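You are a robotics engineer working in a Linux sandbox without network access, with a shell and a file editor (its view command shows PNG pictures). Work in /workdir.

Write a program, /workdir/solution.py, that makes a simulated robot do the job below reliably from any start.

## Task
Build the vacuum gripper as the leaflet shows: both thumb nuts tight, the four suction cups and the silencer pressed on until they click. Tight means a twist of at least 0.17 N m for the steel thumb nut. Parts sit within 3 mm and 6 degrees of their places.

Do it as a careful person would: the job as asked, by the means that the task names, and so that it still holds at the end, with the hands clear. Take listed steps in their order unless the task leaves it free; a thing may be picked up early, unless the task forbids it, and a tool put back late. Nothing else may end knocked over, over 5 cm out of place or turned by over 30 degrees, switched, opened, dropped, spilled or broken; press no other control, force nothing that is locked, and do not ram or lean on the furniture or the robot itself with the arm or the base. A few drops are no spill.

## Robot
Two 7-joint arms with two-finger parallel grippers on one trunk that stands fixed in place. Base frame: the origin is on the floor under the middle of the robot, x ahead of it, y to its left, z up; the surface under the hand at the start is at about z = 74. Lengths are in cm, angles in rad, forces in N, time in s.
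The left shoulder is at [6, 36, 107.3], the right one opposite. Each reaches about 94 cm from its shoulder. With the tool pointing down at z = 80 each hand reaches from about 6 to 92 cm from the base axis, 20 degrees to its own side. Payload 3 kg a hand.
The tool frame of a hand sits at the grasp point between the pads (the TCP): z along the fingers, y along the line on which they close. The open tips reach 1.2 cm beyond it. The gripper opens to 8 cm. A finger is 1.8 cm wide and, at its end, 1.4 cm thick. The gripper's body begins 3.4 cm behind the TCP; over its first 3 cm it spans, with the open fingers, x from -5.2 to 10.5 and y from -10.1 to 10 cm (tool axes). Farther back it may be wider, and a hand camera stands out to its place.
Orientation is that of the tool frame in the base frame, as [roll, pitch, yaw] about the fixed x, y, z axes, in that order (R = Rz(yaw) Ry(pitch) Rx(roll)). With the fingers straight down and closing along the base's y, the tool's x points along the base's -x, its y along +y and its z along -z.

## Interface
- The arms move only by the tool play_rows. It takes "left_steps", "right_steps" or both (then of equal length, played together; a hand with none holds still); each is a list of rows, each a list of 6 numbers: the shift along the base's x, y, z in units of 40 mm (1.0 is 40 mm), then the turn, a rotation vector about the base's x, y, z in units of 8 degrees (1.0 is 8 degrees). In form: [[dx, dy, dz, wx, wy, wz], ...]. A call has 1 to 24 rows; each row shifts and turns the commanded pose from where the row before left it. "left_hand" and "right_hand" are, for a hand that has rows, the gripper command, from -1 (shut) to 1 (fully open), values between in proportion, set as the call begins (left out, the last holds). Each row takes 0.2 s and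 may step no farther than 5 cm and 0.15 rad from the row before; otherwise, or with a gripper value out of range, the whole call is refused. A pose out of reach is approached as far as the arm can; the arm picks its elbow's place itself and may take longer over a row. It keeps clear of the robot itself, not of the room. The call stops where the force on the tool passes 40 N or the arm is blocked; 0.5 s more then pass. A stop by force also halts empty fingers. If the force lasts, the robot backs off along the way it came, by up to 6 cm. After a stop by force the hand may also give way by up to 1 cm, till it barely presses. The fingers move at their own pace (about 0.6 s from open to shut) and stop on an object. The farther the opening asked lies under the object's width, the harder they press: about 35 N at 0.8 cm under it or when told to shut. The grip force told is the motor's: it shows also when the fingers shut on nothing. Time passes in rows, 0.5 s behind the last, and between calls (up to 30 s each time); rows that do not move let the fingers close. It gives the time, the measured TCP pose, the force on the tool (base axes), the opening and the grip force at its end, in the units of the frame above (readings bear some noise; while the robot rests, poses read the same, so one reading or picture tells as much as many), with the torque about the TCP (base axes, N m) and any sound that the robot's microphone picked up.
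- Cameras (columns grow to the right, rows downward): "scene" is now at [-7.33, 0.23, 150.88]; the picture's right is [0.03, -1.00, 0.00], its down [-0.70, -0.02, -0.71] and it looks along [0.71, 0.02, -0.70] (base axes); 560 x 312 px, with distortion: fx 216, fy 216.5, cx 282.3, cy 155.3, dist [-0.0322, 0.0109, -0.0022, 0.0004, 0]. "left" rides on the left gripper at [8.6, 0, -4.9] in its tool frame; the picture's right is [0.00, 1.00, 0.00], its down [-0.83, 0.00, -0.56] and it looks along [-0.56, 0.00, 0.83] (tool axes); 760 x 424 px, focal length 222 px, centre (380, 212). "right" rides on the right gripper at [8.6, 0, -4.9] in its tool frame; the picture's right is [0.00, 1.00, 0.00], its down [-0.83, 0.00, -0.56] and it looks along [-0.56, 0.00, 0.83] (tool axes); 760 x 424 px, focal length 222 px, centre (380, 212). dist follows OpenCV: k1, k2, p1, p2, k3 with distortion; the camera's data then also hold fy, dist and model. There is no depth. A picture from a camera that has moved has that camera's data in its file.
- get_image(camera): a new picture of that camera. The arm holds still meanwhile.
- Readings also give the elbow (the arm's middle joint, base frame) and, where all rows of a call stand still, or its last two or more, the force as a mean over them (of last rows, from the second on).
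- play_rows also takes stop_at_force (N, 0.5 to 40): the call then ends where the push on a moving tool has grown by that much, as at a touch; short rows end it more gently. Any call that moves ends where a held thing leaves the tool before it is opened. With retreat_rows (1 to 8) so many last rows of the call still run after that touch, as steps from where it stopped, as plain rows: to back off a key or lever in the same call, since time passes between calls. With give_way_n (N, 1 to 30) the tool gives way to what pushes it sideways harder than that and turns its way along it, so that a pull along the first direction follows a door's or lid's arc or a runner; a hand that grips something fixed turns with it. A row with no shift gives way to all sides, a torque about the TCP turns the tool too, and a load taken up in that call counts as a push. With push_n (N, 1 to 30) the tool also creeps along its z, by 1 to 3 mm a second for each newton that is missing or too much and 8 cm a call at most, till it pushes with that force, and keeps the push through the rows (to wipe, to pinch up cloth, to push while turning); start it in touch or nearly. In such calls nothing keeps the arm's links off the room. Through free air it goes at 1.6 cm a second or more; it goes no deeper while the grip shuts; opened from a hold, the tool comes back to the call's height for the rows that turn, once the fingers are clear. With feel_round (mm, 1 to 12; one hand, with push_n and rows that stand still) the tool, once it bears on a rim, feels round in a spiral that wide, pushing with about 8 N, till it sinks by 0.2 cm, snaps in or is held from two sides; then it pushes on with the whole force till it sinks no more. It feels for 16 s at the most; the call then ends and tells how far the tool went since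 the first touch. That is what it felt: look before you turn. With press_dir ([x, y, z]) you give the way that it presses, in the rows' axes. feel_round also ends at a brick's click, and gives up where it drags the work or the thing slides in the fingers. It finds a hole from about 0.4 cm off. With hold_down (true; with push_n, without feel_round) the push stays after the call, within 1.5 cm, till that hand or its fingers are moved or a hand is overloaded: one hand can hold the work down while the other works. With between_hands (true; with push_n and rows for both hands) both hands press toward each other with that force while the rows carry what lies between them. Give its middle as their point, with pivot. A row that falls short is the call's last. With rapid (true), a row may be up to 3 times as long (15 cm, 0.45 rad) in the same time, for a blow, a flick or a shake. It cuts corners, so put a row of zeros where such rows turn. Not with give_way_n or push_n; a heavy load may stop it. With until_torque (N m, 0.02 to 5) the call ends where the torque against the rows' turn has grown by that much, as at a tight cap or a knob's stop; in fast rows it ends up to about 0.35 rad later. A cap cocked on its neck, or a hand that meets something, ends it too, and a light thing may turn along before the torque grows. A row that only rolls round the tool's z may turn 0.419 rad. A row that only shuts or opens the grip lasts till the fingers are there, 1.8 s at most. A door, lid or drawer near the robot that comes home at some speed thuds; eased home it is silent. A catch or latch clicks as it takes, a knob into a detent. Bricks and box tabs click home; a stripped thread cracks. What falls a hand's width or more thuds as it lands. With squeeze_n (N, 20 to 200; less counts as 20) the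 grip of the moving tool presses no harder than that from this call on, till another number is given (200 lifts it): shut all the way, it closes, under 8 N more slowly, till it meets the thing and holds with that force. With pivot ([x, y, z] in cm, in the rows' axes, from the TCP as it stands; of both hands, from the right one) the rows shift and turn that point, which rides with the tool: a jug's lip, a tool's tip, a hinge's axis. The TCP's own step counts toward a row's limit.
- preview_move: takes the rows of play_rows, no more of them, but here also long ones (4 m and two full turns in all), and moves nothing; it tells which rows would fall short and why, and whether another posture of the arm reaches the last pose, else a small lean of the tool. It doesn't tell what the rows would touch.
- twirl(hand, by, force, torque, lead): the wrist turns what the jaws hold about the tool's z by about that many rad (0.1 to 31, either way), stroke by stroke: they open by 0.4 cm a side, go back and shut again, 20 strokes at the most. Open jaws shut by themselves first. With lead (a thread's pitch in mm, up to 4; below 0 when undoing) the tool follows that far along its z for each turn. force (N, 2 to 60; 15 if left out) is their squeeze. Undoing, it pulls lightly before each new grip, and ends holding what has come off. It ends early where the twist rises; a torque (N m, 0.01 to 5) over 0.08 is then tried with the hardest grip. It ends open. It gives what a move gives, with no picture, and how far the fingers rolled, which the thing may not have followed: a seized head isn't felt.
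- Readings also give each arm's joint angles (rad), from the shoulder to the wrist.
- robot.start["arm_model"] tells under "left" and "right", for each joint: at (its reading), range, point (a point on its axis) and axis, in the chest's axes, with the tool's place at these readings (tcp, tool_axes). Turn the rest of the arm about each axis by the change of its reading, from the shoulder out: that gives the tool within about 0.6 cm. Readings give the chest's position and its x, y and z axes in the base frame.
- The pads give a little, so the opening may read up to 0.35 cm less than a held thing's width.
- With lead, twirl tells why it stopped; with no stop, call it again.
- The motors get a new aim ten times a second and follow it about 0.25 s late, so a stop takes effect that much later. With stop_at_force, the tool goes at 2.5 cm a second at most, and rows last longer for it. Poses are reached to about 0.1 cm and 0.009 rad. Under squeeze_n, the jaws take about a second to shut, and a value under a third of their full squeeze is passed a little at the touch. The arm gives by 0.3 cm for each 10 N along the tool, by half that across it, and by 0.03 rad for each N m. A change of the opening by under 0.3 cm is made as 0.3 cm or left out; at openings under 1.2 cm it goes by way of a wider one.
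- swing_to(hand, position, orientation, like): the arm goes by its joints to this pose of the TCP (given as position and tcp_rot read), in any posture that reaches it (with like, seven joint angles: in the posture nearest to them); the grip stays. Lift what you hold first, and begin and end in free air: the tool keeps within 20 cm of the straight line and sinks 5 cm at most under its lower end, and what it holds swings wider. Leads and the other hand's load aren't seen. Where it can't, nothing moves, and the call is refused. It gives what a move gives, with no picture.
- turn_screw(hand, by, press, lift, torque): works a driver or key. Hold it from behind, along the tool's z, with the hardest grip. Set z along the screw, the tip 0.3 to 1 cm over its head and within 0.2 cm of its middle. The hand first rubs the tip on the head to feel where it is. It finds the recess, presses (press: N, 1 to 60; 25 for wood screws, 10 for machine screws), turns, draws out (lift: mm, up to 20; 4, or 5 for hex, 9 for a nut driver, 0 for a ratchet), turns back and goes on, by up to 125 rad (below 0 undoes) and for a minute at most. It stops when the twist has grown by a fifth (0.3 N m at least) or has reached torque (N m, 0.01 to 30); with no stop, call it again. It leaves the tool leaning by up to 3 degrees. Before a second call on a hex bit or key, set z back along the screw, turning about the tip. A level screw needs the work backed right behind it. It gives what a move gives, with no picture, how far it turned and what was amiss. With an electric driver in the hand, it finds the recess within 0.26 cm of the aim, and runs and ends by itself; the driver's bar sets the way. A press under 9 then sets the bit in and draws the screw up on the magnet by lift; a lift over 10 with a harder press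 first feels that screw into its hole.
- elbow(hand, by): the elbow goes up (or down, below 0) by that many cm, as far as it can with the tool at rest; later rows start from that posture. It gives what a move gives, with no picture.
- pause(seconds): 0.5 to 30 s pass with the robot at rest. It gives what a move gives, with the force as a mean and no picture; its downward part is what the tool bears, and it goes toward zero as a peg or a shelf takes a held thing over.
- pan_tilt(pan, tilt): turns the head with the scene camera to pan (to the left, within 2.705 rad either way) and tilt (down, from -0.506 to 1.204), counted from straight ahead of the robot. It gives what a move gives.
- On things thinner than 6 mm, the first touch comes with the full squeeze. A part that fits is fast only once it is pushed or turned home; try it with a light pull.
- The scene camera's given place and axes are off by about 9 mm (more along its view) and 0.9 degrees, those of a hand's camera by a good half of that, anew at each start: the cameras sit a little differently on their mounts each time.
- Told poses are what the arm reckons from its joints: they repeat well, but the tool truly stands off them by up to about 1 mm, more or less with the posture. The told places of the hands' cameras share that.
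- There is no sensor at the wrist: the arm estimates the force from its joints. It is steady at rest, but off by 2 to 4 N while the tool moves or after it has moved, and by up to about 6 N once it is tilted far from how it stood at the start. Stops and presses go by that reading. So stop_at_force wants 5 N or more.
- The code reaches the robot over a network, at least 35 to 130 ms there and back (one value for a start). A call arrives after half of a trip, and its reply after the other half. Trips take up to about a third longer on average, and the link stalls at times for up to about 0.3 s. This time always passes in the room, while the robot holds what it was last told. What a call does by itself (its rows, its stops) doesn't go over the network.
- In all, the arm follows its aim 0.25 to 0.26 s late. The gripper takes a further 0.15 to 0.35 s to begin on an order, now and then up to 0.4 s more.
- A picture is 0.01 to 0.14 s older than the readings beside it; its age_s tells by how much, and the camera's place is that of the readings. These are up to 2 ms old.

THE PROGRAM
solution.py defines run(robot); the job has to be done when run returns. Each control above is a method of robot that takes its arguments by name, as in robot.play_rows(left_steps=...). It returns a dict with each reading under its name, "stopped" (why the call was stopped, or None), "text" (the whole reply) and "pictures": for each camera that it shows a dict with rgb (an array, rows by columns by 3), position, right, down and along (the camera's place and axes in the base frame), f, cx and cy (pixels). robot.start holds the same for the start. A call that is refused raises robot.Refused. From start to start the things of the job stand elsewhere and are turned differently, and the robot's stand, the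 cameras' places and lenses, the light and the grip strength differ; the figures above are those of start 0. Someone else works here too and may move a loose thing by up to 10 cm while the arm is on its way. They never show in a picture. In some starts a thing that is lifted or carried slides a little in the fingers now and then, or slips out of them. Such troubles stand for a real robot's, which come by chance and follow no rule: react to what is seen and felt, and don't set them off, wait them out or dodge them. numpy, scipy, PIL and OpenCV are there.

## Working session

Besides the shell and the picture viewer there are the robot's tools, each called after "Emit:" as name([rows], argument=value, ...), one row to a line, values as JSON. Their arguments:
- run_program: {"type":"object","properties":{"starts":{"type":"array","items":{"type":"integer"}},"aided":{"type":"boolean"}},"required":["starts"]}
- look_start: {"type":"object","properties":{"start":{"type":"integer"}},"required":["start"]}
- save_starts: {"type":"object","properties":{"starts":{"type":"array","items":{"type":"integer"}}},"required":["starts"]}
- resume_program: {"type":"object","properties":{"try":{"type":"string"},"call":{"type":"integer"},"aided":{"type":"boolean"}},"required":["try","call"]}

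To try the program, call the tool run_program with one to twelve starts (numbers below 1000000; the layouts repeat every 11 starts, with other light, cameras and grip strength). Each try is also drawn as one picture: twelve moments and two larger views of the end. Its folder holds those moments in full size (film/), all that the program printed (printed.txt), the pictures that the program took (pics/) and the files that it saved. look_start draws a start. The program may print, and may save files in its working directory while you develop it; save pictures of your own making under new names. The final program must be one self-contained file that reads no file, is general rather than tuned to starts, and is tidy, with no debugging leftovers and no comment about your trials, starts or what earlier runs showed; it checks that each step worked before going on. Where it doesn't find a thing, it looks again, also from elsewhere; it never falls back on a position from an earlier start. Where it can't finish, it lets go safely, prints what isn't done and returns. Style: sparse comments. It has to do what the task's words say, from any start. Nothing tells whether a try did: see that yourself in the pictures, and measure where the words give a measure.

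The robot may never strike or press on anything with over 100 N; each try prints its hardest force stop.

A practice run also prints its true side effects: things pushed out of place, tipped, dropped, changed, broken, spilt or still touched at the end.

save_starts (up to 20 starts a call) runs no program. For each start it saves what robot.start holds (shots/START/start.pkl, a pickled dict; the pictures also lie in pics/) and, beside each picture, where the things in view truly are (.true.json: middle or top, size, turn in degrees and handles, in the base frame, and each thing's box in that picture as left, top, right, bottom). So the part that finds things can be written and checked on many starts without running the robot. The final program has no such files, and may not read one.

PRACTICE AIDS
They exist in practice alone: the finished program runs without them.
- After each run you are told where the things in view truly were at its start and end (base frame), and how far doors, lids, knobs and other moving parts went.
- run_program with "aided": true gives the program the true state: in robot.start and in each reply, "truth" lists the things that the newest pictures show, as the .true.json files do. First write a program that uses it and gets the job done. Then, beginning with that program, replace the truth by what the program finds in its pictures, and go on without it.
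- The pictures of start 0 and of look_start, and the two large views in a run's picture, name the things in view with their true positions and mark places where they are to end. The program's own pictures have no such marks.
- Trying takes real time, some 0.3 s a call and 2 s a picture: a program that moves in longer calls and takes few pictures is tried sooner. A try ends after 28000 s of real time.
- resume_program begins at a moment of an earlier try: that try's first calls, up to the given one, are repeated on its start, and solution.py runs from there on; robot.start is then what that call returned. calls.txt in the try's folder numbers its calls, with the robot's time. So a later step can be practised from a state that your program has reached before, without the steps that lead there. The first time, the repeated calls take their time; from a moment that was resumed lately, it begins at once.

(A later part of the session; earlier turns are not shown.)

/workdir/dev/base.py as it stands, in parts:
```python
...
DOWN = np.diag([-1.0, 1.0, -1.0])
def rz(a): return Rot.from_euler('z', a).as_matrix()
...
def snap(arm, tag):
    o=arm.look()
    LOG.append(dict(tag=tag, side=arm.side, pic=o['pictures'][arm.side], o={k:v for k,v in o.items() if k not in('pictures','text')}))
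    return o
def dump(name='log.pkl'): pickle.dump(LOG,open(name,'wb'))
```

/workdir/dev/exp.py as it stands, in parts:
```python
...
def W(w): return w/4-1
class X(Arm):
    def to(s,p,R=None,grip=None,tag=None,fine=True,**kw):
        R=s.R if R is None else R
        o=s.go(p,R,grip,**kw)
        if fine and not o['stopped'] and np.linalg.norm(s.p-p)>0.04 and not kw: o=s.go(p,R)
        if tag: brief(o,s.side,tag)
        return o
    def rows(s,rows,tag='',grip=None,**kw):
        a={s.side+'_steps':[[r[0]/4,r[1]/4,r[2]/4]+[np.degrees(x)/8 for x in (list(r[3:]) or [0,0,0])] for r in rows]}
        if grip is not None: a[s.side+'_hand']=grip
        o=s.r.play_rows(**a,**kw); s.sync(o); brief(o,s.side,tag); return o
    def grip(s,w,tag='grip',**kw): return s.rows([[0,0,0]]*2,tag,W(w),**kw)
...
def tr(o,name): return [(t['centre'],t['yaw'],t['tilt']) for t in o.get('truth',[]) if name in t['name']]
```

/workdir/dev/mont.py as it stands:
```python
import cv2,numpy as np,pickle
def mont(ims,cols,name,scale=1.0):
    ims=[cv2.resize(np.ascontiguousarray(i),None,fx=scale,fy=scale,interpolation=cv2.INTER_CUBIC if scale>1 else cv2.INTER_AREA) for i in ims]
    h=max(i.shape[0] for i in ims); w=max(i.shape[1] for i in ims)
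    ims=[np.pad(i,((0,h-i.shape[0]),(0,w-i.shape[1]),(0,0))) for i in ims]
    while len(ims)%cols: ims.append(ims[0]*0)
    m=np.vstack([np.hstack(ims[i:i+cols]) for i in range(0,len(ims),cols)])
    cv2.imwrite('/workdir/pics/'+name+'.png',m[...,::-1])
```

```bash
cd /workdir; for d in runs/00[89]* runs/01*; do echo $d; cat $d/printed.txt | tr '\n' ';'; echo; done
```

```text
runs/008_start1
t0 595.2027428150177;move1 2.15 1.3;move10 4.39 3.8;move24 8.48 9.2;pause5 9.32 14.7;img 1.41 None;img 1.07 None;prev 0.23 None;t1 622.2520954608917;
runs/008_start2
t0 595.292938709259;move1 2.18 1.3;move10 4.22 3.9;move24 8.53 9.3;pause5 9.81 14.9;img 2.05 None;img 1.28 None;prev 0.35 None;t1 623.7108223438263;
runs/008_start3
t0 594.7966392040253;move1 1.57 0.9;move10 4.32 3.5;move24 8.96 9.0;pause5 9.34 14.6;img 1.68 None;img 1.15 None;prev 0.3 None;t1 622.1244139671326;
runs/008_start4
t0 594.9692413806915;move1 2.23 1.3;move10 4.12 3.9;move24 8.51 9.3;pause5 9.24 14.9;img 1.74 None;img 1.18 None;prev 0.43 None;t1 622.4156720638275;
runs/01*
cat: 'runs/01*/printed.txt': No such file or directory
```

```bash
cd /workdir
cat dev/base.py dev/exp.py > solution.py; cat >> solution.py <<'EOF'
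import time
def run(robot):
    t0=time.time()
    o=robot.pause(seconds=0.5); robot.start.update(o)
    L = X(robot,'left'); Rr = X(robot,'right')
    def st(o): print('     ',tr(o,'nut')[-1],tr(o,'manif'),o['left_joint angles'][6],round(time.time()-t0))
    snap(L,'a')
    o=L.to([70.72,9.37,78.6],rz(-1.636)@DOWN)
    key="left joints allow a turn about the tool's z of"
    for k in range(4):
        lo=o[key][1]+0.15; n=int(np.ceil(-lo/0.41))
        o=L.rows([[0,0,0]]*3+[[0,0,0,0,0,-lo/n]]*n,'back',W(3.4)); st(o)
        hi=o[key][0]-0.15; n=int(np.ceil(hi/0.41))
        o=L.grip(0)
        o=L.rows([[0,0,0,0,0,-hi/n]]*n,'turn',push_n=15,until_torque=0.2); st(o)
        if o['stopped']: break
    for tq in (0.2,0.3,0.4):
        o=L.grip(3.4); 
        lo=max(o[key][1]+0.15,-1.2); n=int(np.ceil(-lo/0.41))
        o=L.rows([[0,0,0,0,0,-lo/n]]*n,'back')
        o=L.grip(0)
        o=L.rows([[0,0,0]]*3,'push',push_n=25)
        o=L.rows([[0,0,0,0,0,-0.06]]*14,'tight',push_n=25,until_torque=tq); st(o)
    o=L.grip(3.4); snap(L,'a')
    dump()
EOF
```

```text
(no output)
```

Emit:
resume_program(try="runs/006_start0", call=94, aided=true)

```text
start 0: the program ran to its end; ended at 263 s after 24 calls; force stops 0; side effects: none; picture: runs/009_start0/film.png
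truly, at the start (base frame, cm): gripper manifold middle [73.6, 6.5, 76.2], turned -94.0 degrees; brass cup stem middle [58.1, 8.5, 76.1], turned 74.0 degrees; brass cup stem middle [86.1, 2.6, 76.1], turned 50.0 degrees; brass cup stem middle [77.2, 34.5, 76.1], turned -14.0 degrees; brass cup stem middle [92.0, -12.2, 76.1], turned -96.0 degrees; clamp bar middle [63.1, 35.3, 74.5], turned 16.0 degrees; clamp bar middle [82.7, 12.1, 74.5], turned -105.0 degrees; suction cup middle [71.3, 20.4, 75.1], turned -26.0 degrees; suction cup middle [64.5, 12.2, 75.1], turned 116.0 degrees; suction cup middle [70.6, -29.8, 75.1], turned 26.0 degrees; suction cup middle [62.4, -21.5, 75.1], turned 21.0 degrees; steel thumb nut middle [68.9, -14.6, 74.7], turned 30.0 degrees; steel thumb nut middle [60.9, -3.8, 74.7], turned -53.0 degrees; silencer cartridge middle [61.7, 20.8, 74.7], turned -95.0 degrees; silencer block middle [67.0, -7.0, 74.9], turned -90.0 degrees; cup board middle [80.5, -14.0, 74.7], turned -90.0 degrees
truly, at the end (base frame, cm): gripper manifold middle [74.0, 7.1, 76.2], turned -94.0 degrees; brass cup stem middle [71.0, 4.5, 77.1], turned 76.0 degrees; brass cup stem middle [86.1, 2.6, 76.1], turned 50.0 degrees; brass cup stem middle [71.6, 13.7, 77.1], turned -18.0 degrees; clamp bar middle [71.3, 9.1, 76.3], turned -95.0 degrees; clamp bar middle [82.7, 12.1, 74.5], turned -105.0 degrees; suction cup middle [71.3, 20.4, 75.1], turned -26.0 degrees; suction cup middle [64.5, 12.2, 75.1], turned 116.0 degrees; suction cup middle [70.6, -29.8, 75.1], turned 26.0 degrees; suction cup middle [62.4, -21.5, 75.1], turned 21.0 degrees; steel thumb nut middle [68.9, -14.6, 74.7], turned 30.0 degrees; steel thumb nut middle [71.2, 9.1, 77.6], turned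 69.0 degrees; silencer cartridge middle [61.7, 20.8, 74.7], turned -95.0 degrees; silencer block middle [67.0, -7.0, 74.9], turned -90.0 degrees; stem block middle [82.0, 26.0, 74.7], turned -90.0 degrees; cup board middle [80.5, -14.0, 74.7], turned -90.0 degrees
[0.2, -0.6, 0.8] T [0.19, -0.07, -0.08] op 2.4 35.5 []
turn 237.2 [70.72, 9.25, 78.39] [-1.000e-03 -2.000e-03 -1.498e+00] F [-0.5, -0.2, -0.4] T [0.33, -0.04, 0.06] op 2.36 34.8 ['stopped in row 9 (left hand): the torque grew by the amount asked']
      ([70.7, 9.4, 77.6], 115.0, 0) [([73.5, 7.4, 76.2], -94.0, 0)] -0.956 57
grip 238.6 [70.72, 9.26, 78.38] [-1.000e-03 -2.000e-03 -1.498e+00] F [-0.9, -0.8, -0.5] T [0.35, 0.0, -0.02] op 3.37 0.1 []
back 239.8 [70.76, 9.27, 78.38] [ 0.    -0.002 -0.292] F [0.3, -0.7, -1.4] T [0.3, -0.06, -0.07] op 3.37 0.0 []
grip 241.2 [70.75, 9.26, 78.37] [-0.002 -0.002 -0.299] F [0.5, -0.8, -0.3] T [0.31, 0.0, -0.02] op 2.36 35.1 []
push 242.4 [70.76, 9.26, 78.37] [-0.003 -0.007 -0.299] F [-12.1, 4.5, 24.0] T [0.38, 0.1, -0.04] op 2.36 34.9 []
tight 245.8 [70.79, 9.18, 78.34] [-0.003 -0.007 -1.136] F [-11.8, 4.7, 24.2] T [0.4, 0.15, -0.07] op 2.36 34.5 []
      ([70.7, 9.3, 77.6], 68.0, 0) [([73.5, 7.3, 76.2], -94.0, 0)] -0.632 122
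grip 248.3 [70.81, 9.17, 78.35] [-0.002 -0.004 -1.138] F [0.9, -0.8, -0.4] T [0.21, 0.1, -0.14] op 3.35 0.0 []
back 249.5 [71.38, 9.38, 78.05] [ 0.001 -0.014  0.065] F [8.5, 2.1, 13.1] T [0.33, -0.08, -0.09] op 3.34 0.1 []
grip 250.9 [71.27, 9.33, 78.07] [ 0.001 -0.014  0.068] F [4.5, 2.4, 15.1] T [0.3, 0.05, -0.05] op 2.41 35.0 []
push 252.1 [71.27, 9.33, 78.06] [ 0.001 -0.014  0.068] F [-0.5, 5.5, 26.1] T [0.33, 0.16, -0.08] op 2.41 35.1 []
tight 253.2 [71.25, 9.28, 78.06] [-0.001 -0.009 -0.004] F [-1.4, 1.4, 2.3] T [-0.06, -0.14, 0.03] op 2.41 34.8 ['stopped in row 3 (left hand): the torque grew by the amount asked']
      ([70.7, 9.3, 77.6], 64.0, 0) [([73.4, 7.3, 76.2], -94.0, 0)] 0.37 192
grip 254.7 [71.33, 9.27, 78.06] [-0.001 -0.012 -0.004] F [0.5, 0.3, 1.9] T [0.09, -0.18, 0.05] op 3.41 0.0 []
back 255.9 [71.24, 9.31, 78.04] [ 0.01  -0.008  1.201] F [-2.0, -0.9, -0.1] T [0.41, 0.06, -0.01] op 3.46 1.5 []
grip 257.3 [71.28, 9.28, 78.06] [ 0.006 -0.011  1.197] F [-2.6, -1.4, -1.1] T [0.38, 0.02, 0.12] op 2.36 34.9 []
push 258.5 [71.29, 9.28, 78.05] [ 0.002 -0.014  1.196] F [-13.9, 3.9, 24.7] T [0.45, 0.23, 0.07] op 2.36 34.7 []
tight 260.9 [71.36, 9.26, 78.05] [ 0.001 -0.016  0.938] F [-6.1, 0.8, 3.3] T [0.05, -0.16, -0.04] op 2.36 35.2 ['stopped in row 5 (left hand): the torque grew by the amount asked']
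      ([71.2, 9.1, 77.6], 69.0, 0) [([74.0, 7.1, 76.2], -94.0, 0)] 1.21 267
grip 262.7 [71.36, 9.26, 78.05] [ 0.001 -0.016  0.938] F [0.1, 0.2, 0.4] T [0.05, -0.18, -0.02] op 3.37 0.0 []
```

```bash
cd /workdir; cat runs/009*/printed.txt | cut -c1-280 | head -18
```

```text
back 231.5 [70.7, 9.39, 78.58] [-4.000e-03  1.000e-03  1.887e+00] F [0.1, -1.3, -0.2] T [0.3, -0.14, -0.07] op 3.38 0.1 []
      ([70.7, 9.4, 77.7], -48.0, 0) [([73.5, 7.4, 76.2], -94.0, 0)] 2.03 14
grip 232.7 [70.7, 9.43, 78.59] [-4.000e-03  1.000e-03  1.878e+00] F [0.2, -0.6, 0.8] T [0.19, -0.07, -0.08] op 2.4 35.5 []
turn 237.2 [70.72, 9.25, 78.39] [-1.000e-03 -2.000e-03 -1.498e+00] F [-0.5, -0.2, -0.4] T [0.33, -0.04, 0.06] op 2.36 34.8 ['stopped in row 9 (left hand): the torque grew by the amount asked']
      ([70.7, 9.4, 77.6], 115.0, 0) [([73.5, 7.4, 76.2], -94.0, 0)] -0.956 57
grip 238.6 [70.72, 9.26, 78.38] [-1.000e-03 -2.000e-03 -1.498e+00] F [-0.9, -0.8, -0.5] T [0.35, 0.0, -0.02] op 3.37 0.1 []
back 239.8 [70.76, 9.27, 78.38] [ 0.    -0.002 -0.292] F [0.3, -0.7, -1.4] T [0.3, -0.06, -0.07] op 3.37 0.0 []
grip 241.2 [70.75, 9.26, 78.37] [-0.002 -0.002 -0.299] F [0.5, -0.8, -0.3] T [0.31, 0.0, -0.02] op 2.36 35.1 []
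push 242.4 [70.76, 9.26, 78.37] [-0.003 -0.007 -0.299] F [-12.1, 4.5, 24.0] T [0.38, 0.1, -0.04] op 2.36 34.9 []
tight 245.8 [70.79, 9.18, 78.34] [-0.003 -0.007 -1.136] F [-11.8, 4.7, 24.2] T [0.4, 0.15, -0.07] op 2.36 34.5 []
      ([70.7, 9.3, 77.6], 68.0, 0) [([73.5, 7.3, 76.2], -94.0, 0)] -0.632 122
grip 248.3 [70.81, 9.17, 78.35] [-0.002 -0.004 -1.138] F [0.9, -0.8, -0.4] T [0.21, 0.1, -0.14] op 3.35 0.0 []
back 249.5 [71.38, 9.38, 78.05] [ 0.001 -0.014  0.065] F [8.5, 2.1, 13.1] T [0.33, -0.08, -0.09] op 3.34 0.1 []
grip 250.9 [71.27, 9.33, 78.07] [ 0.001 -0.014  0.068] F [4.5, 2.4, 15.1] T [0.3, 0.05, -0.05] op 2.41 35.0 []
push 252.1 [71.27, 9.33, 78.06] [ 0.001 -0.014  0.068] F [-0.5, 5.5, 26.1] T [0.33, 0.16, -0.08] op 2.41 35.1 []
tight 253.2 [71.25, 9.28, 78.06] [-0.001 -0.009 -0.004] F [-1.4, 1.4, 2.3] T [-0.06, -0.14, 0.03] op 2.41 34.8 ['stopped in row 3 (left hand): the torque grew by the amount asked']
      ([70.7, 9.3, 77.6], 64.0, 0) [([73.4, 7.3, 76.2], -94.0, 0)] 0.37 192
grip 254.7 [71.33, 9.27, 78.06] [-0.001 -0.012 -0.004] F [0.5, 0.3, 1.9] T [0.09, -0.18, 0.05] op 3.41 0.0 []
```

```bash
cd /workdir; cat dev/base.py dev/exp.py > solution.py; cat >> solution.py <<'EOF'
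import time
def run(robot):
    t0=time.time()
    o=robot.pause(seconds=0.5); robot.start.update(o)
    L = X(robot,'left'); Rr = X(robot,'right')
    def st(o): print('     nut',tr(o,'nut')[-1][:2],'man',tr(o,'manif')[0][:2],o['left_joint angles'][6],round(time.time()-t0))
    snap(L,'a')
    o=L.to([70.72,9.37,78.45],rz(-1.636)@DOWN)
    key="left joints allow a turn about the tool's z of"
    for k in range(2):
        lo=o[key][1]+0.15; n=int(np.ceil(-lo/0.41))
        o=L.rows([[0,0,0]]*3+[[0,0,0,0,0,-lo/n]]*n,'back',W(3.4))
        o=L.rows([[0,0,0]]*4+[[0,0,0,0,0,-0.41]]*13,'turn',W(0)); st(o)
    o=L.rows([[0,0,0]]*3+[[0,0,0,0,0,0.41]]*10,'back',W(3.4))
    o=L.rows([[0,0,0]]*4+[[0,0,0,0,0,-0.4]]*4,'turn',W(0)); st(o)
    for k in range(10):
        o=L.rows([[0,0,0,0,0,-0.05]]*2,'turn'); st(o)
    o=L.grip(3.4); snap(L,'a')
    dump()
EOF
```

```text
(no output)
```

Emit:
resume_program(try="runs/006_start0", call=94, aided=true)

```text
start 0: the program ran to its end; ended at 263 s after 22 calls; force stops 0; side effects: none; picture: runs/010_start0/film.png
truly, at the start (base frame, cm): gripper manifold middle [73.6, 6.5, 76.2], turned -94.0 degrees; brass cup stem middle [58.1, 8.5, 76.1], turned 74.0 degrees; brass cup stem middle [86.1, 2.6, 76.1], turned 50.0 degrees; brass cup stem middle [77.2, 34.5, 76.1], turned -14.0 degrees; brass cup stem middle [92.0, -12.2, 76.1], turned -96.0 degrees; clamp bar middle [63.1, 35.3, 74.5], turned 16.0 degrees; clamp bar middle [82.7, 12.1, 74.5], turned -105.0 degrees; suction cup middle [71.3, 20.4, 75.1], turned -26.0 degrees; suction cup middle [64.5, 12.2, 75.1], turned 116.0 degrees; suction cup middle [70.6, -29.8, 75.1], turned 26.0 degrees; suction cup middle [62.4, -21.5, 75.1], turned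 21.0 degrees; steel thumb nut middle [68.9, -14.6, 74.7], turned 30.0 degrees; steel thumb nut middle [60.9, -3.8, 74.7], turned -53.0 degrees; silencer cartridge middle [61.7, 20.8, 74.7], turned -95.0 degrees; silencer block middle [67.0, -7.0, 74.9], turned -90.0 degrees; cup board middle [80.5, -14.0, 74.7], turned -90.0 degrees
truly, at the end (base frame, cm): gripper manifold middle [73.1, 7.0, 76.2], turned -104.0 degrees; brass cup stem middle [69.7, 5.0, 77.1], turned 64.0 degrees; brass cup stem middle [86.1, 2.6, 76.1], turned 50.0 degrees; brass cup stem middle [71.9, 13.9, 77.1], turned -21.0 degrees; brass cup stem middle [92.0, -12.2, 76.1], turned -96.0 degrees; clamp bar middle [70.8, 9.5, 76.3], turned -103.0 degrees; clamp bar middle [82.7, 12.1, 74.5], turned -105.0 degrees; suction cup middle [71.3, 20.4, 75.1], turned -26.0 degrees; suction cup middle [64.5, 12.2, 75.1], turned 116.0 degrees; suction cup middle [70.6, -29.8, 75.1], turned 26.0 degrees; suction cup middle [62.4, -21.5, 75.1], turned 21.0 degrees; steel thumb nut middle [68.9, -14.6, 74.7], turned 30.0 degrees; steel thumb nut middle [70.7, 9.5, 77.5], turned -77.0 degrees; silencer cartridge middle [61.7, 20.8, 74.7], turned -95.0 degrees; silencer block middle [67.0, -7.0, 74.9], turned -90.0 degrees; stem block middle [82.0, 26.0, 74.7], turned -90.0 degrees
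45.1 [70.65, 9.41, 78.35] [-0.003 -0.005  2.929] F [-3.0, -0.6, 0.0] T [0.17, 0.01, -0.11] op 2.36 35.2 []
     nut ([70.7, 9.4, 77.5], 61.0) man ([73.4, 7.3, 76.2], -95.0) -2.667 82
back 248.9 [70.74, 9.35, 78.4] [-0.007  0.003  0.763] F [-0.9, 1.4, 0.6] T [0.05, -0.22, -0.1] op 3.35 0.1 []
turn 251.7 [70.75, 9.35, 78.39] [-0.001  0.006 -0.85 ] F [-1.2, -1.3, 2.5] T [0.41, -0.11, 0.0] op 2.36 35.5 []
     nut ([70.7, 9.4, 77.5], -31.0) man ([73.4, 7.3, 76.2], -95.0) -0.449 106
turn 252.7 [70.75, 9.35, 78.39] [ 0.001  0.005 -0.947] F [1.3, -0.4, 1.4] T [0.3, -0.09, 0.1] op 2.36 34.9 []
     nut ([70.7, 9.4, 77.5], -36.0) man ([73.4, 7.3, 76.2], -95.0) -0.532 112
turn 253.7 [70.75, 9.35, 78.39] [ 0.002  0.006 -1.044] F [-0.9, -1.8, 0.5] T [0.34, -0.09, 0.0] op 2.36 34.8 []
     nut ([70.7, 9.4, 77.5], -42.0) man ([73.4, 7.3, 76.2], -95.0) -0.616 119
turn 254.7 [70.75, 9.35, 78.39] [ 1.000e-03  5.000e-03 -1.147e+00] F [-1.5, -0.1, 0.9] T [0.3, -0.13, 0.05] op 2.36 34.9 []
     nut ([70.7, 9.4, 77.5], -48.0) man ([73.4, 7.3, 76.2], -95.0) -0.707 125
turn 255.7 [70.74, 9.35, 78.39] [ 0.002  0.005 -1.241] F [1.1, -0.7, 0.4] T [0.23, -0.02, 0.2] op 2.36 34.7 []
     nut ([70.7, 9.4, 77.5], -53.0) man ([73.4, 7.3, 76.2], -95.0) -0.789 131
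turn 256.7 [70.73, 9.36, 78.39] [ 0.003  0.007 -1.335] F [-0.2, -1.1, -0.3] T [0.4, 0.18, 0.28] op 2.36 34.8 []
     nut ([70.7, 9.4, 77.5], -59.0) man ([73.4, 7.3, 76.2], -96.0) -0.871 137
turn 257.7 [70.72, 9.38, 78.39] [ 0.004  0.007 -1.438] F [0.0, 0.5, -0.6] T [0.06, -0.18, 0.26] op 2.36 35.0 []
     nut ([70.7, 9.4, 77.5], -64.0) man ([73.4, 7.3, 76.2], -96.0) -0.96 143
turn 258.7 [70.75, 9.45, 78.39] [ 0.006  0.005 -1.536] F [-1.5, 2.1, 0.7] T [0.3, -0.17, 0.4] op 2.36 34.8 []
     nut ([70.7, 9.5, 77.5], -70.0) man ([73.3, 7.2, 76.2], -99.0) -1.047 148
turn 259.8 [70.76, 9.4, 78.39] [ 0.003  0.004 -1.639] F [1.4, 1.1, -1.0] T [-0.04, -0.33, 0.28] op 2.36 35.0 []
     nut ([70.7, 9.4, 77.5], -74.0) man ([73.2, 7.1, 76.2], -102.0) -1.14 154
turn 260.8 [70.73, 9.36, 78.39] [ 0.005  0.003 -1.735] F [-0.9, -0.7, 1.6] T [0.38, 0.07, 0.2] op 2.39 34.7 []
     nut ([70.8, 9.5, 77.5], -76.0) man ([73.1, 7.0, 76.2], -104.0) -1.222 160
turn 261.8 [70.73, 9.38, 78.4] [ 0.005  0.003 -1.838] F [1.0, -2.0, 0.7] T [0.49, -0.05, 0.17] op 2.41 35.4 []
     nut ([70.7, 9.5, 77.5], -77.0) man ([73.1, 7.0, 76.2], -104.0) -1.312 164
grip 263.2 [70.73, 9.38, 78.4] [ 0.004  0.004 -1.847] F [1.1, -1.6, 0.8] T [0.48, -0.06, -0.05] op 3.41 0.1 []
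```

```bash
cd /workdir; cat runs/010*/printed.txt | cut -c1-280 | head -12
```

```text
back 231.5 [70.69, 9.34, 78.34] [-5.000e-03 -1.000e-03  1.882e+00] F [0.1, -1.2, -0.2] T [0.3, -0.14, -0.07] op 3.38 0.1 []
turn 236.1 [70.73, 9.39, 78.31] [-1.000e-02  1.000e-03  2.829e+00] F [1.4, -0.1, -0.3] T [-0.13, 0.03, -0.11] op 2.4 35.2 []
     nut ([70.8, 9.4, 77.6], 5.0) man ([73.5, 7.3, 76.2], -95.0) -2.719 45
back 240.6 [70.75, 9.41, 78.37] [-0.008  0.003  1.983] F [0.7, 0.8, 0.2] T [0.07, 0.1, 0.07] op 3.4 0.2 []
turn 245.1 [70.65, 9.41, 78.35] [-0.003 -0.005  2.929] F [-3.0, -0.6, 0.0] T [0.17, 0.01, -0.11] op 2.36 35.2 []
     nut ([70.7, 9.4, 77.5], 61.0) man ([73.4, 7.3, 76.2], -95.0) -2.667 82
back 248.9 [70.74, 9.35, 78.4] [-0.007  0.003  0.763] F [-0.9, 1.4, 0.6] T [0.05, -0.22, -0.1] op 3.35 0.1 []
turn 251.7 [70.75, 9.35, 78.39] [-0.001  0.006 -0.85 ] F [-1.2, -1.3, 2.5] T [0.41, -0.11, 0.0] op 2.36 35.5 []
     nut ([70.7, 9.4, 77.5], -31.0) man ([73.4, 7.3, 76.2], -95.0) -0.449 106
turn 252.7 [70.75, 9.35, 78.39] [ 0.001  0.005 -0.947] F [1.3, -0.4, 1.4] T [0.3, -0.09, 0.1] op 2.36 34.9 []
     nut ([70.7, 9.4, 77.5], -36.0) man ([73.4, 7.3, 76.2], -95.0) -0.532 112
turn 253.7 [70.75, 9.35, 78.39] [ 0.002  0.006 -1.044] F [-0.9, -1.8, 0.5] T [0.34, -0.09, 0.0] op 2.36 34.8 []
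```

```bash
cd /workdir
cat dev/base.py dev/exp.py > solution.py; cat >> solution.py <<'EOF'
import time
def run(robot):
    t0=time.time()
    o=robot.pause(seconds=0.5); robot.start.update(o)
    L = X(robot,'left'); Rr = X(robot,'right')
    def st(o): print('     cup',[c for c in tr(o,'cup') if c[0][1]>0 and c[0][0]<75],'man',tr(o,'manif')[0][:2],round(time.time()-t0))
    L.to([70.7,9.4,85],L.R,fine=False)
    for (x,y),z,(tx,ty) in [((64.5,12.15),75.35,(70.42,4.8)),((71.34,20.37),75.8,(71.1,13.98))]:
        R=DOWN if z<75.5 else rz(-1.57)@DOWN
        L.to([x,y,84],R,W(3.6),fine=False); L.to([x,y,z],R,tag='at'); o=L.grip(0); snap(L,'g'); st(o)
        L.to([x,y,84],R,fine=False); L.to([tx,ty,84],R,fine=False); L.to([tx,ty,z+5.6],R,tag='hover'); snap(L,'h')
        o=L.rows([[0,0,-0.15]]*12,'ins',stop_at_force=6); snap(L,'i'); st(o)
        for k in range(7):
            o=L.rows([[0,0,-0.2]],'press'); st(o)
            if 'click' in o['text'] or o['left_ft_force'][2]>32: break
        snap(L,'p')
        o=L.grip(3.6); snap(L,'r'); st(o)
        L.to([tx,ty,85],R,fine=False)
    dump()
EOF
```

```text
(no output)
```

Emit:
resume_program(try="runs/006_start0", call=94, aided=true)

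```text
start 0: the program ran to its end; ended at 273 s after 46 calls; force stops 0; side effects: none; picture: runs/011_start0/film.png
truly, at the start (base frame, cm): gripper manifold middle [73.6, 6.5, 76.2], turned -94.0 degrees; brass cup stem middle [58.1, 8.5, 76.1], turned 74.0 degrees; brass cup stem middle [86.1, 2.6, 76.1], turned 50.0 degrees; brass cup stem middle [77.2, 34.5, 76.1], turned -14.0 degrees; brass cup stem middle [92.0, -12.2, 76.1], turned -96.0 degrees; clamp bar middle [63.1, 35.3, 74.5], turned 16.0 degrees; clamp bar middle [82.7, 12.1, 74.5], turned -105.0 degrees; suction cup middle [71.3, 20.4, 75.1], turned -26.0 degrees; suction cup middle [64.5, 12.2, 75.1], turned 116.0 degrees; suction cup middle [70.6, -29.8, 75.1], turned 26.0 degrees; suction cup middle [62.4, -21.5, 75.1], turned 21.0 degrees; steel thumb nut middle [68.9, -14.6, 74.7], turned 30.0 degrees; steel thumb nut middle [60.9, -3.8, 74.7], turned -53.0 degrees; silencer cartridge middle [61.7, 20.8, 74.7], turned -95.0 degrees; silencer block middle [67.0, -7.0, 74.9], turned -90.0 degrees; cup board middle [80.5, -14.0, 74.7], turned -90.0 degrees
truly, at the end (base frame, cm): gripper manifold middle [73.5, 7.3, 76.2], turned -94.0 degrees; brass cup stem middle [70.4, 4.8, 77.1], turned 74.0 degrees; brass cup stem middle [86.1, 2.6, 76.1], turned 50.0 degrees; brass cup stem middle [71.1, 14.0, 77.1], turned -11.0 degrees; brass cup stem middle [92.0, -12.2, 76.1], turned -96.0 degrees; clamp bar middle [70.8, 9.4, 76.3], turned -95.0 degrees; clamp bar middle [82.7, 12.1, 74.5], turned -105.0 degrees; suction cup middle [71.1, 14.0, 79.5], turned -26.0 degrees; suction cup middle [70.4, 4.8, 79.5], turned 116.0 degrees; suction cup middle [70.6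, -29.8, 75.1], turned 26.0 degrees; suction cup middle [62.4, -21.5, 75.1], turned 21.0 degrees; steel thumb nut middle [68.9, -14.6, 74.7], turned 30.0 degrees; steel thumb nut middle [70.7, 9.4, 77.7], turned -48.0 degrees; silencer cartridge middle [61.7, 20.8, 74.7], turned -95.0 degrees; stem block middle [82.0, 26.0, 74.7], turned -90.0 degrees; silencer block middle [67.0, -7.0, 74.9], turned -90.0 degrees
by as much as was asked']
     cup [([70.4, 4.8, 77.1], 74.0, 0), ([71.1, 14.0, 77.1], -11.0, 0), ([71.1, 14.0, 79.6], -26.0, 1), ([70.4, 4.8, 79.5], 116.0, 0)] man ([73.5, 7.3, 76.2], -94.0) 119
press 264.0 [71.1, 13.94, 80.37] [-0.004 -0.007 -1.571] F [-0.8, 0.6, 3.6] T [0.2, -0.19, -0.05] op 2.2 34.9 []
     cup [([70.4, 4.8, 77.1], 74.0, 0), ([71.1, 14.0, 77.1], -11.0, 0), ([71.1, 14.0, 79.6], -26.0, 1), ([70.4, 4.8, 79.5], 116.0, 0)] man ([73.5, 7.3, 76.2], -94.0) 125
press 264.8 [71.16, 13.92, 80.36] [-1.000e-03 -7.000e-03 -1.571e+00] F [-1.7, 0.8, 7.5] T [0.23, -0.15, -0.05] op 2.2 35.3 []
     cup [([70.4, 4.8, 77.1], 74.0, 0), ([71.1, 14.0, 77.1], -11.0, 0), ([71.2, 14.0, 79.6], -26.0, 1), ([70.4, 4.8, 79.5], 116.0, 0)] man ([73.5, 7.3, 76.2], -94.0) 131
press 265.6 [71.15, 13.94, 80.35] [-1.000e-03 -1.000e-02 -1.573e+00] F [-1.6, 0.3, 10.8] T [0.2, -0.21, -0.07] op 2.2 34.8 []
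     cup [([70.4, 4.8, 77.1], 74.0, 0), ([71.1, 14.0, 77.1], -11.0, 1), ([71.2, 14.0, 79.6], -26.0, 1), ([70.4, 4.8, 79.5], 116.0, 0)] man ([73.5, 7.3, 76.2], -94.0) 136
press 266.4 [71.19, 13.89, 80.33] [-0.    -0.011 -1.572] F [-2.7, 1.6, 14.6] T [0.23, -0.18, -0.02] op 2.2 35.0 []
     cup [([70.4, 4.8, 77.1], 74.0, 0), ([71.1, 14.0, 77.1], -11.0, 1), ([71.2, 14.0, 79.6], -26.0, 1), ([70.4, 4.8, 79.5], 116.0, 0)] man ([73.5, 7.3, 76.2], -94.0) 141
press 267.2 [71.19, 13.89, 80.24] [-0.002 -0.009 -1.573] F [-4.5, 1.1, 17.5] T [0.23, -0.02, 0.03] op 2.2 35.0 ['heard: snap']
     cup [([70.4, 4.8, 77.1], 74.0, 0), ([71.2, 14.0, 77.1], -11.0, 1), ([71.2, 14.0, 79.5], -26.0, 1), ([70.4, 4.8, 79.5], 116.0, 0)] man ([73.5, 7.3, 76.2], -94.0) 147
press 268.1 [71.21, 13.88, 80.23] [-0.002 -0.009 -1.573] F [-5.8, 1.7, 21.1] T [0.25, 0.03, 0.03] op 2.2 35.0 []
     cup [([70.4, 4.8, 77.1], 74.0, 0), ([71.2, 14.0, 77.1], -11.0, 1), ([71.2, 14.0, 79.5], -26.0, 1), ([70.4, 4.8, 79.5], 116.0, 0)] man ([73.5, 7.3, 76.2], -94.0) 150
press 268.9 [71.23, 13.85, 80.21] [-0.    -0.011 -1.571] F [-6.4, 2.0, 24.5] T [0.24, 0.03, 0.04] op 2.2 35.0 []
     cup [([70.4, 4.8, 77.1], 74.0, 0), ([71.2, 13.9, 77.1], -11.0, 2), ([71.2, 13.9, 79.5], -26.0, 0), ([70.4, 4.8, 79.5], 116.0, 0)] man ([73.5, 7.3, 76.2], -94.0) 154
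grip 271.6 [71.16, 13.87, 80.25] [-0.    -0.011 -1.573] F [0.7, -0.2, 1.3] T [0.31, -0.03, -0.01] op 3.6 0.1 []
     cup [([70.4, 4.8, 77.1], 74.0, 0), ([71.1, 14.0, 77.1], -11.0, 0), ([71.1, 14.0, 79.5], -26.0, 0), ([70.4, 4.8, 79.5], 116.0, 0)] man ([73.5, 7.3, 76.2], -94.0) 167
```

```bash
cd /workdir; cat runs/011*/printed.txt | cut -c1-280 | head -c 2600; cd dev;  python3 -c "
from mont import *
L=pickle.load(open('../runs/011_start0/log.pkl','rb'))
mont([l['pic']['rgb'][::-1,::-1][40:220,290:470] for l in L],5,'m1',1.7)"
```

```text
at 232.9 [64.44, 12.18, 75.29] [0.004 0.002 0.004] F [-0.5, -0.9, 1.9] T [0.29, -0.22, -0.08] op 3.48 0.0 []
grip 234.3 [64.45, 12.18, 75.3] [0.004 0.002 0.004] F [-0.3, -0.8, 2.1] T [0.27, -0.22, -0.08] op 1.52 34.6 []
     cup [([70.4, 4.8, 77.1], 74.0, 0), ([71.1, 14.0, 77.1], -11.0, 0), ([71.3, 20.4, 75.1], -26.0, 0), ([64.5, 12.2, 75.1], 116.0, 0)] man ([73.5, 7.4, 76.2], -94.0) 15
hover 237.9 [70.41, 4.82, 80.92] [-0.002  0.001 -0.   ] F [-0.2, -0.1, 1.7] T [0.26, -0.03, 0.06] op 2.09 36.1 []
ins 241.1 [70.45, 4.78, 79.79] [-0.002  0.001 -0.002] F [0.9, -0.7, 1.4] T [0.29, 0.19, 0.01] op 2.24 35.2 ['stopped in row 12 (left hand): the force on the tool changed by as much as was asked']
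     cup [([70.4, 4.8, 77.2], 74.0, 1), ([71.1, 14.0, 77.1], -11.0, 0), ([71.3, 20.4, 75.1], -26.0, 0), ([70.5, 4.8, 79.6], 116.0, 0)] man ([73.5, 7.4, 76.2], -94.0) 39
press 242.0 [70.46, 4.77, 79.78] [-0.002  0.001 -0.002] F [0.0, -0.4, 4.1] T [0.29, 0.21, 0.02] op 2.24 35.7 []
     cup [([70.4, 4.8, 77.2], 74.0, 1), ([71.1, 14.0, 77.1], -11.0, 0), ([71.3, 20.4, 75.1], -26.0, 0), ([70.5, 4.8, 79.6], 116.0, 0)] man ([73.5, 7.4, 76.2], -94.0) 44
press 242.8 [70.48, 4.73, 79.77] [-0.002  0.001 -0.002] F [-0.9, -0.5, 7.6] T [0.32, 0.21, 0.04] op 2.24 35.1 []
     cup [([70.4, 4.7, 77.1], 74.0, 1), ([71.1, 14.0, 77.1], -11.0, 0), ([71.3, 20.4, 75.1], -26.0, 0), ([70.5, 4.7, 79.6], 116.0, 0)] man ([73.5, 7.4, 76.2], -94.0) 49
press 243.6 [70.46, 4.76, 79.75] [-0.004 -0.002 -0.002] F [-0.7, -0.6, 10.4] T [0.3, 0.17, 0.06] op 2.24 34.9 []
     cup [([70.4, 4.8, 77.1], 74.0, 1), ([71.1, 14.0, 77.1], -11.0, 0), ([71.3, 20.4, 75.1], -26.0, 0), ([70.5, 4.8, 79.6], 116.0, 0)] man ([73.5, 7.4, 76.2], -94.0) 54
press 244.5 [70.51, 4.71, 79.74] [-0.004 -0.002 -0.002] F [-2.0, -0.9, 13.9] T [0.31, 0.25, 0.05] op 2.24 34.6 []
     cup [([70.5, 4.7, 77.1], 74.0, 2), ([71.1, 14.0, 77.1], -11.0, 0), ([71.3, 20.4, 75.1], -26.0, 0), ([70.5, 4.7, 79.6], 116.0, 0)] man ([73.5, 7.4, 76.2], -94.0) 58
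press 245.3 [70.57, 4.67, 79.73] [-0.004 -0.003 -0.002] F [-2.8, 0.1, 17.6] T [0.34, 0.21, 0.06] op 2.24 34.9 []
     cup [([70.5, 4.7, 77.1], 74.0, 3), ([71.1, 14.0, 77.1], -11.0, 0), ([71.3, 20.4, 75.1], -26.0, 0), ([70.6, 4.7, 79.6], 116.0, 0)] man ([73.5, 7.4, 76.2], -94.0) 62
press 246.1 [70.57, 4.68, 79.72] [-0.006 -0.007 -0.002] F [-2.0, -1.4, 18.7] T [0.34, 0.16, 0.07] op 2.24 35.1 []
     cup [([70.5, 4.7, 77.1], 74.0, 3), ([71.1, 14.0, 77.1], -11.0, 0), ([71.3, 20.4, 75.1], -26.0, 0), ([70.6, 4.7, 79.6], 116.0, 0)] man ([73.5, 7.4, 76.2], -94.0) 65
press 246.9 [70.57, 4.66, 79.64] [-0.0
```

View /workdir/pics/m1.png

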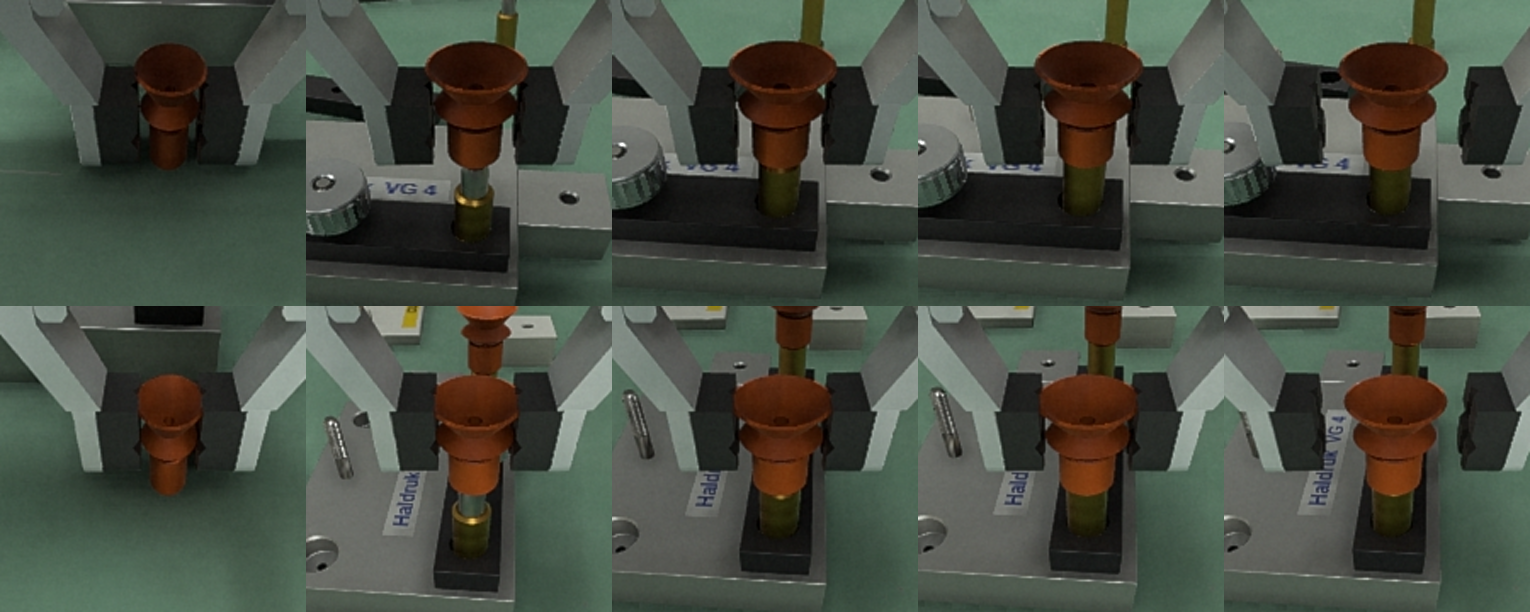

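```bash
cd /workdir; grep -E '^(at|grip|hover|ins)' runs/011*/printed.txt | cut -c1-140
cat > dev/p1_motion.py <<'EOF'
"""Builds the vacuum gripper: stems, clamp bars, thumb nuts, suction cups, silencer. Lengths in cm."""
import itertools

import cv2
import numpy as np
from scipy import ndimage
from scipy.optimize import least_squares
from scipy.spatial.transform import Rotation

X, Y, Z = np.eye(3)
DOWN = np.diag([-1.0, 1.0, -1.0])
SIDES = ("left", "right")
TIP = 1.2
TRAVEL = 11.5


class Trouble(Exception):
    """A step went wrong; the bench is looked over again before going on."""


# ---------------------------------------------------------------- geometry

def unit(v):
    return v / np.maximum(np.linalg.norm(v, axis=-1, keepdims=True), 1e-9)


def rot(v):
    return cv2.Rodrigues(np.asarray(v, float))[0]


def rotvec(R):
    return Rotation.from_matrix(R).as_rotvec()


def pose(R=np.eye(3), p=(0, 0, 0)):
    T = np.eye(4)
    T[:3, :3], T[:3, 3] = R, p
    return T


def inv(T):
    return pose(T[:3, :3].T, -T[:3, :3].T @ T[:3, 3])


def apply(T, points):
    return np.asarray(points, float) @ T[:3, :3].T + T[:3, 3]


def shifted(T, d):
    return pose(T[:3, :3], T[:3, 3] + d)


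def at_height(T, z):
    return shifted(T, Z * (z - T[2, 3]))


def backed(T, d):
    return shifted(T, -d * T[:3, 2])


def turned(T, v, about):
    R = rot(v)
    return pose(R @ T[:3, :3], R @ (T[:3, 3] - about) + about)


def swing(a, b):
    """Rotation vector of the shortest turn from direction a to b."""
    c = np.cross(a, b)
    return unit(c) * np.arctan2(np.linalg.norm(c), a @ b)


def tool(p, yaw=0.0, pitch=0.0, roll=0.0):
    """Tool pose; a pitch above 0 lowers the camera's side."""
    return pose(rot(Z * yaw) @ rot(-Y * pitch) @ rot(X * roll) @ DOWN, p)


def wrap(a):
    return (a + np.pi) % (2 * np.pi) - np.pi


# ---------------------------------------------------------------- arms

class Arm:
    def __init__(self, bot, side):
        start = bot.robot.start
        model = start["arm_model"][side]
        points, z = np.array(model["point"]), np.array(model["tool_axes"])[2]
        hand = np.array(model["tcp"]) - points[4]
        self.bot, self.side = bot, side
        self.shoulder = np.array(start["chest position"]) + points[1]
        self.out = np.sign(self.shoulder[1])
        self.span = np.linalg.norm(points[3] - points[1]) + np.linalg.norm(points[4] - points[3])
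        self.drop = hand @ z
        self.offset = np.linalg.norm(hand - self.drop * z)
        self.sense = -np.sign(np.array(model["axis"][6]) @ z)
        self.limits = model["range"][6]
        self.width = 8.0
        self.rest = tool([44, 46 * self.out, 97])
        self.aim = self.pose

    def read(self, name):
        return self.bot.reading[f"{self.side}_{name}"]

    @property
    def pose(self):
        return pose(Rotation.from_euler("xyz", self.read("tcp_rot")).as_matrix(), self.read("position"))

    def wrist(self, T):
        """Wrist point, reach to spare and last joint's angle for tool poses T."""
        z = T[..., :3, 2]
        flange = T[..., :3, 3] - self.drop * z
        u = flange - self.shoulder
        u = unit(u - z * (u * z).sum(-1, keepdims=True))
        point = flange - self.offset * u
        x = -T[..., :3, 0]
        angle = self.sense * np.arctan2((np.cross(u, x) * -z).sum(-1), (u * x).sum(-1))
        middle = np.mean(self.limits)
        return point, self.span - np.linalg.norm(point - self.shoulder, axis=-1), wrap(angle - middle) + middle

    def reaches(self, T, spare=1.0):
        _, left, angle = self.wrist(T)
        return (left > spare) & (angle > self.limits[0] + 0.2) & (angle < self.limits[1] - 0.2)

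    def between(self, A, B, step, turn):
        """Poses from A to B, rolling the way round that the last joint allows."""
        lean = swing(A[:3, 2], B[:3, 2])
        rest = A[:3, :3].T @ rot(-lean) @ B[:3, :3]
        roll = np.arctan2(rest[1, 0], rest[0, 0])
        if abs(roll) > 0.5:
            wanted = self.sense * (self.wrist(A)[2] - self.wrist(B)[2])
            roll = wanted + wrap(roll - wanted)
        shift = B[:3, 3] - A[:3, 3]
        n = max(1, int(np.ceil(max(np.linalg.norm(shift) / step, np.hypot(roll, np.linalg.norm(lean)) / turn))))
        return [pose(rot(lean * f) @ A[:3, :3] @ rot(Z * roll * f), A[:3, 3] + shift * f)
                for f in np.arange(1, n + 1) / n]

    def route(self, *goals, step=4.8, turn=0.33):
        """Poses through the goals, with a short rest at each corner."""
        poses = [self.aim]
        for k, goal in enumerate(goals):
            poses += [poses[-1]] * (k > 0) + self.between(poses[-1], goal, step, turn)
        return poses[1:]

    def move(self, *goals, width=None, step=4.8, **options):
        return self.bot.play({self: self.route(*goals, step=step)}, {self: width}, **options)

    def grip(self, width, rows=1):
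        self.bot.play({self: [self.aim] * rows}, {self: width})
        return self.read("opening")


class Bot:
    def __init__(self, robot):
        self.robot, self.reading = robot, robot.start
        self.arms = [Arm(self, side) for side in SIDES]
        self.sounds = ""

    def other(self, arm):
        return self.arms[arm is self.arms[0]]

    def note(self, reading):
        self.reading = reading
        self.sounds += " ".join(line for line in reading["text"].split("\n") if line.startswith("heard"))

    def play(self, routes, widths=None, **options):
        """Runs the arms through their poses; returns why it stopped, if it did."""
        n = max(len(r) for r in routes.values())
        for first in range(0, n, 24):
            call, goals, longest = {}, {}, 0.0
            for arm, route in routes.items():
                poses = [arm.aim] + [route[min(k, len(route) - 1)] for k in range(first, min(first + 24, n))]
                rows = np.array([np.r_[(B[:3, 3] - A[:3, 3]) / 4, np.degrees(rotvec(B[:3, :3] @ A[:3, :3].T)) / 8]
                                 for A, B in zip(poses, poses[1:])])
                longest = max(longest, np.radians(8) * np.linalg.norm(rows[:, 3:], axis=1).max())
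                call[f"{arm.side}_steps"], goals[arm] = rows.round(5).tolist(), poses[-1]
                width = (widths or {}).get(arm)
                if first == 0 and width is not None and width != arm.width:
                    call[f"{arm.side}_hand"], arm.width = float(np.clip(width / 4 - 1, -1, 1)), width
            if longest > 0.148:
                call["rapid"] = True
            self.note(self.robot.play_rows(**call, **options))
            stopped = self.reading["stopped"]
            for arm, goal in goals.items():
                now = arm.pose
                astray = np.linalg.norm(now[:3, 3] - goal[:3, 3]) > 0.25 or \
                    np.linalg.norm(rotvec(now[:3, :3] @ goal[:3, :3].T)) > 0.03
                pressing = abs(arm.read("ft_force")[2]) > 6 and not stopped
                arm.aim = now if stopped or (astray and not pressing) else goal
            if stopped:
                return stopped
        return None
EOF
cat dev/p1_motion.py > solution.py; cat >> solution.py <<'EOF'
import pickle,time
SURVEY=[((62,17,96),0,0),((66,19,93),0,0.4),((69,24,93),1.5,0),((70,20,92),0,-0.3),((76,19,93),-1.5,0),((76,18,93),-3.0,-0.15)]
def run(robot):
    bot=Bot(robot); log=[]; print(time.time()%10000)
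    for p,yaw,pitch in SURVEY:
        goals={a:tool([p[0],p[1]*a.out,p[2]],yaw*a.out,pitch) for a in bot.arms}
        s=bot.play({a:a.route(goals[a]) for a in bot.arms})
        for a in bot.arms:
            pic=robot.get_image(camera=a.side)['pictures'][a.side]
            log.append(dict(side=a.side,pic=pic,pose=a.pose,goal=goals[a],opening=a.read('opening')))
            if s or np.linalg.norm(a.pose-goals[a])>0.2: print(p,s,a.pose[:3,3])
    pickle.dump(dict(log=log,start={k:v for k,v in robot.start.items() if k!='pictures'},truth=bot.reading.get('truth')),open('log.pkl','wb'))
    print(time.time()%10000)
EOF
```

```text
at 232.9 [64.44, 12.18, 75.29] [0.004 0.002 0.004] F [-0.5, -0.9, 1.9] T [0.29, -0.22, -0.08] op 3.48 0.0 []
grip 234.3 [64.45, 12.18, 75.3] [0.004 0.002 0.004] F [-0.3, -0.8, 2.1] T [0.27, -0.22, -0.08] op 1.52 34.6 []
hover 237.9 [70.41, 4.82, 80.92] [-0.002  0.001 -0.   ] F [-0.2, -0.1, 1.7] T [0.26, -0.03, 0.06] op 2.09 36.1 []
ins 241.1 [70.45, 4.78, 79.79] [-0.002  0.001 -0.002] F [0.9, -0.7, 1.4] T [0.29, 0.19, 0.01] op 2.24 35.2 ['stopped in row 12 (left hand): 
grip 249.3 [70.48, 4.7, 79.66] [-0.002  0.    -0.002] F [0.5, -1.7, -0.5] T [0.39, -0.01, -0.02] op 3.64 0.2 []
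at 255.6 [71.33, 20.33, 75.82] [ 0.007  0.007 -1.571] F [-1.4, 0.4, 0.6] T [0.21, -0.15, 0.11] op 3.64 0.1 []
grip 257.0 [71.32, 20.31, 75.84] [ 0.007  0.007 -1.571] F [-1.5, 0.4, 0.7] T [0.19, -0.15, 0.09] op 1.43 35.3 []
hover 260.1 [71.08, 14.0, 81.41] [-0.004 -0.007 -1.571] F [-0.5, -0.5, 1.2] T [0.19, -0.13, -0.04] op 1.8 35.7 []
ins 263.1 [71.13, 13.92, 80.38] [-0.004 -0.007 -1.571] F [0.1, 0.4, 1.5] T [0.21, -0.16, -0.05] op 2.2 35.0 ['stopped in row 11 (left hand):
grip 271.6 [71.16, 13.87, 80.25] [-0.    -0.011 -1.573] F [0.7, -0.2, 1.3] T [0.31, -0.03, -0.01] op 3.6 0.1 []
```

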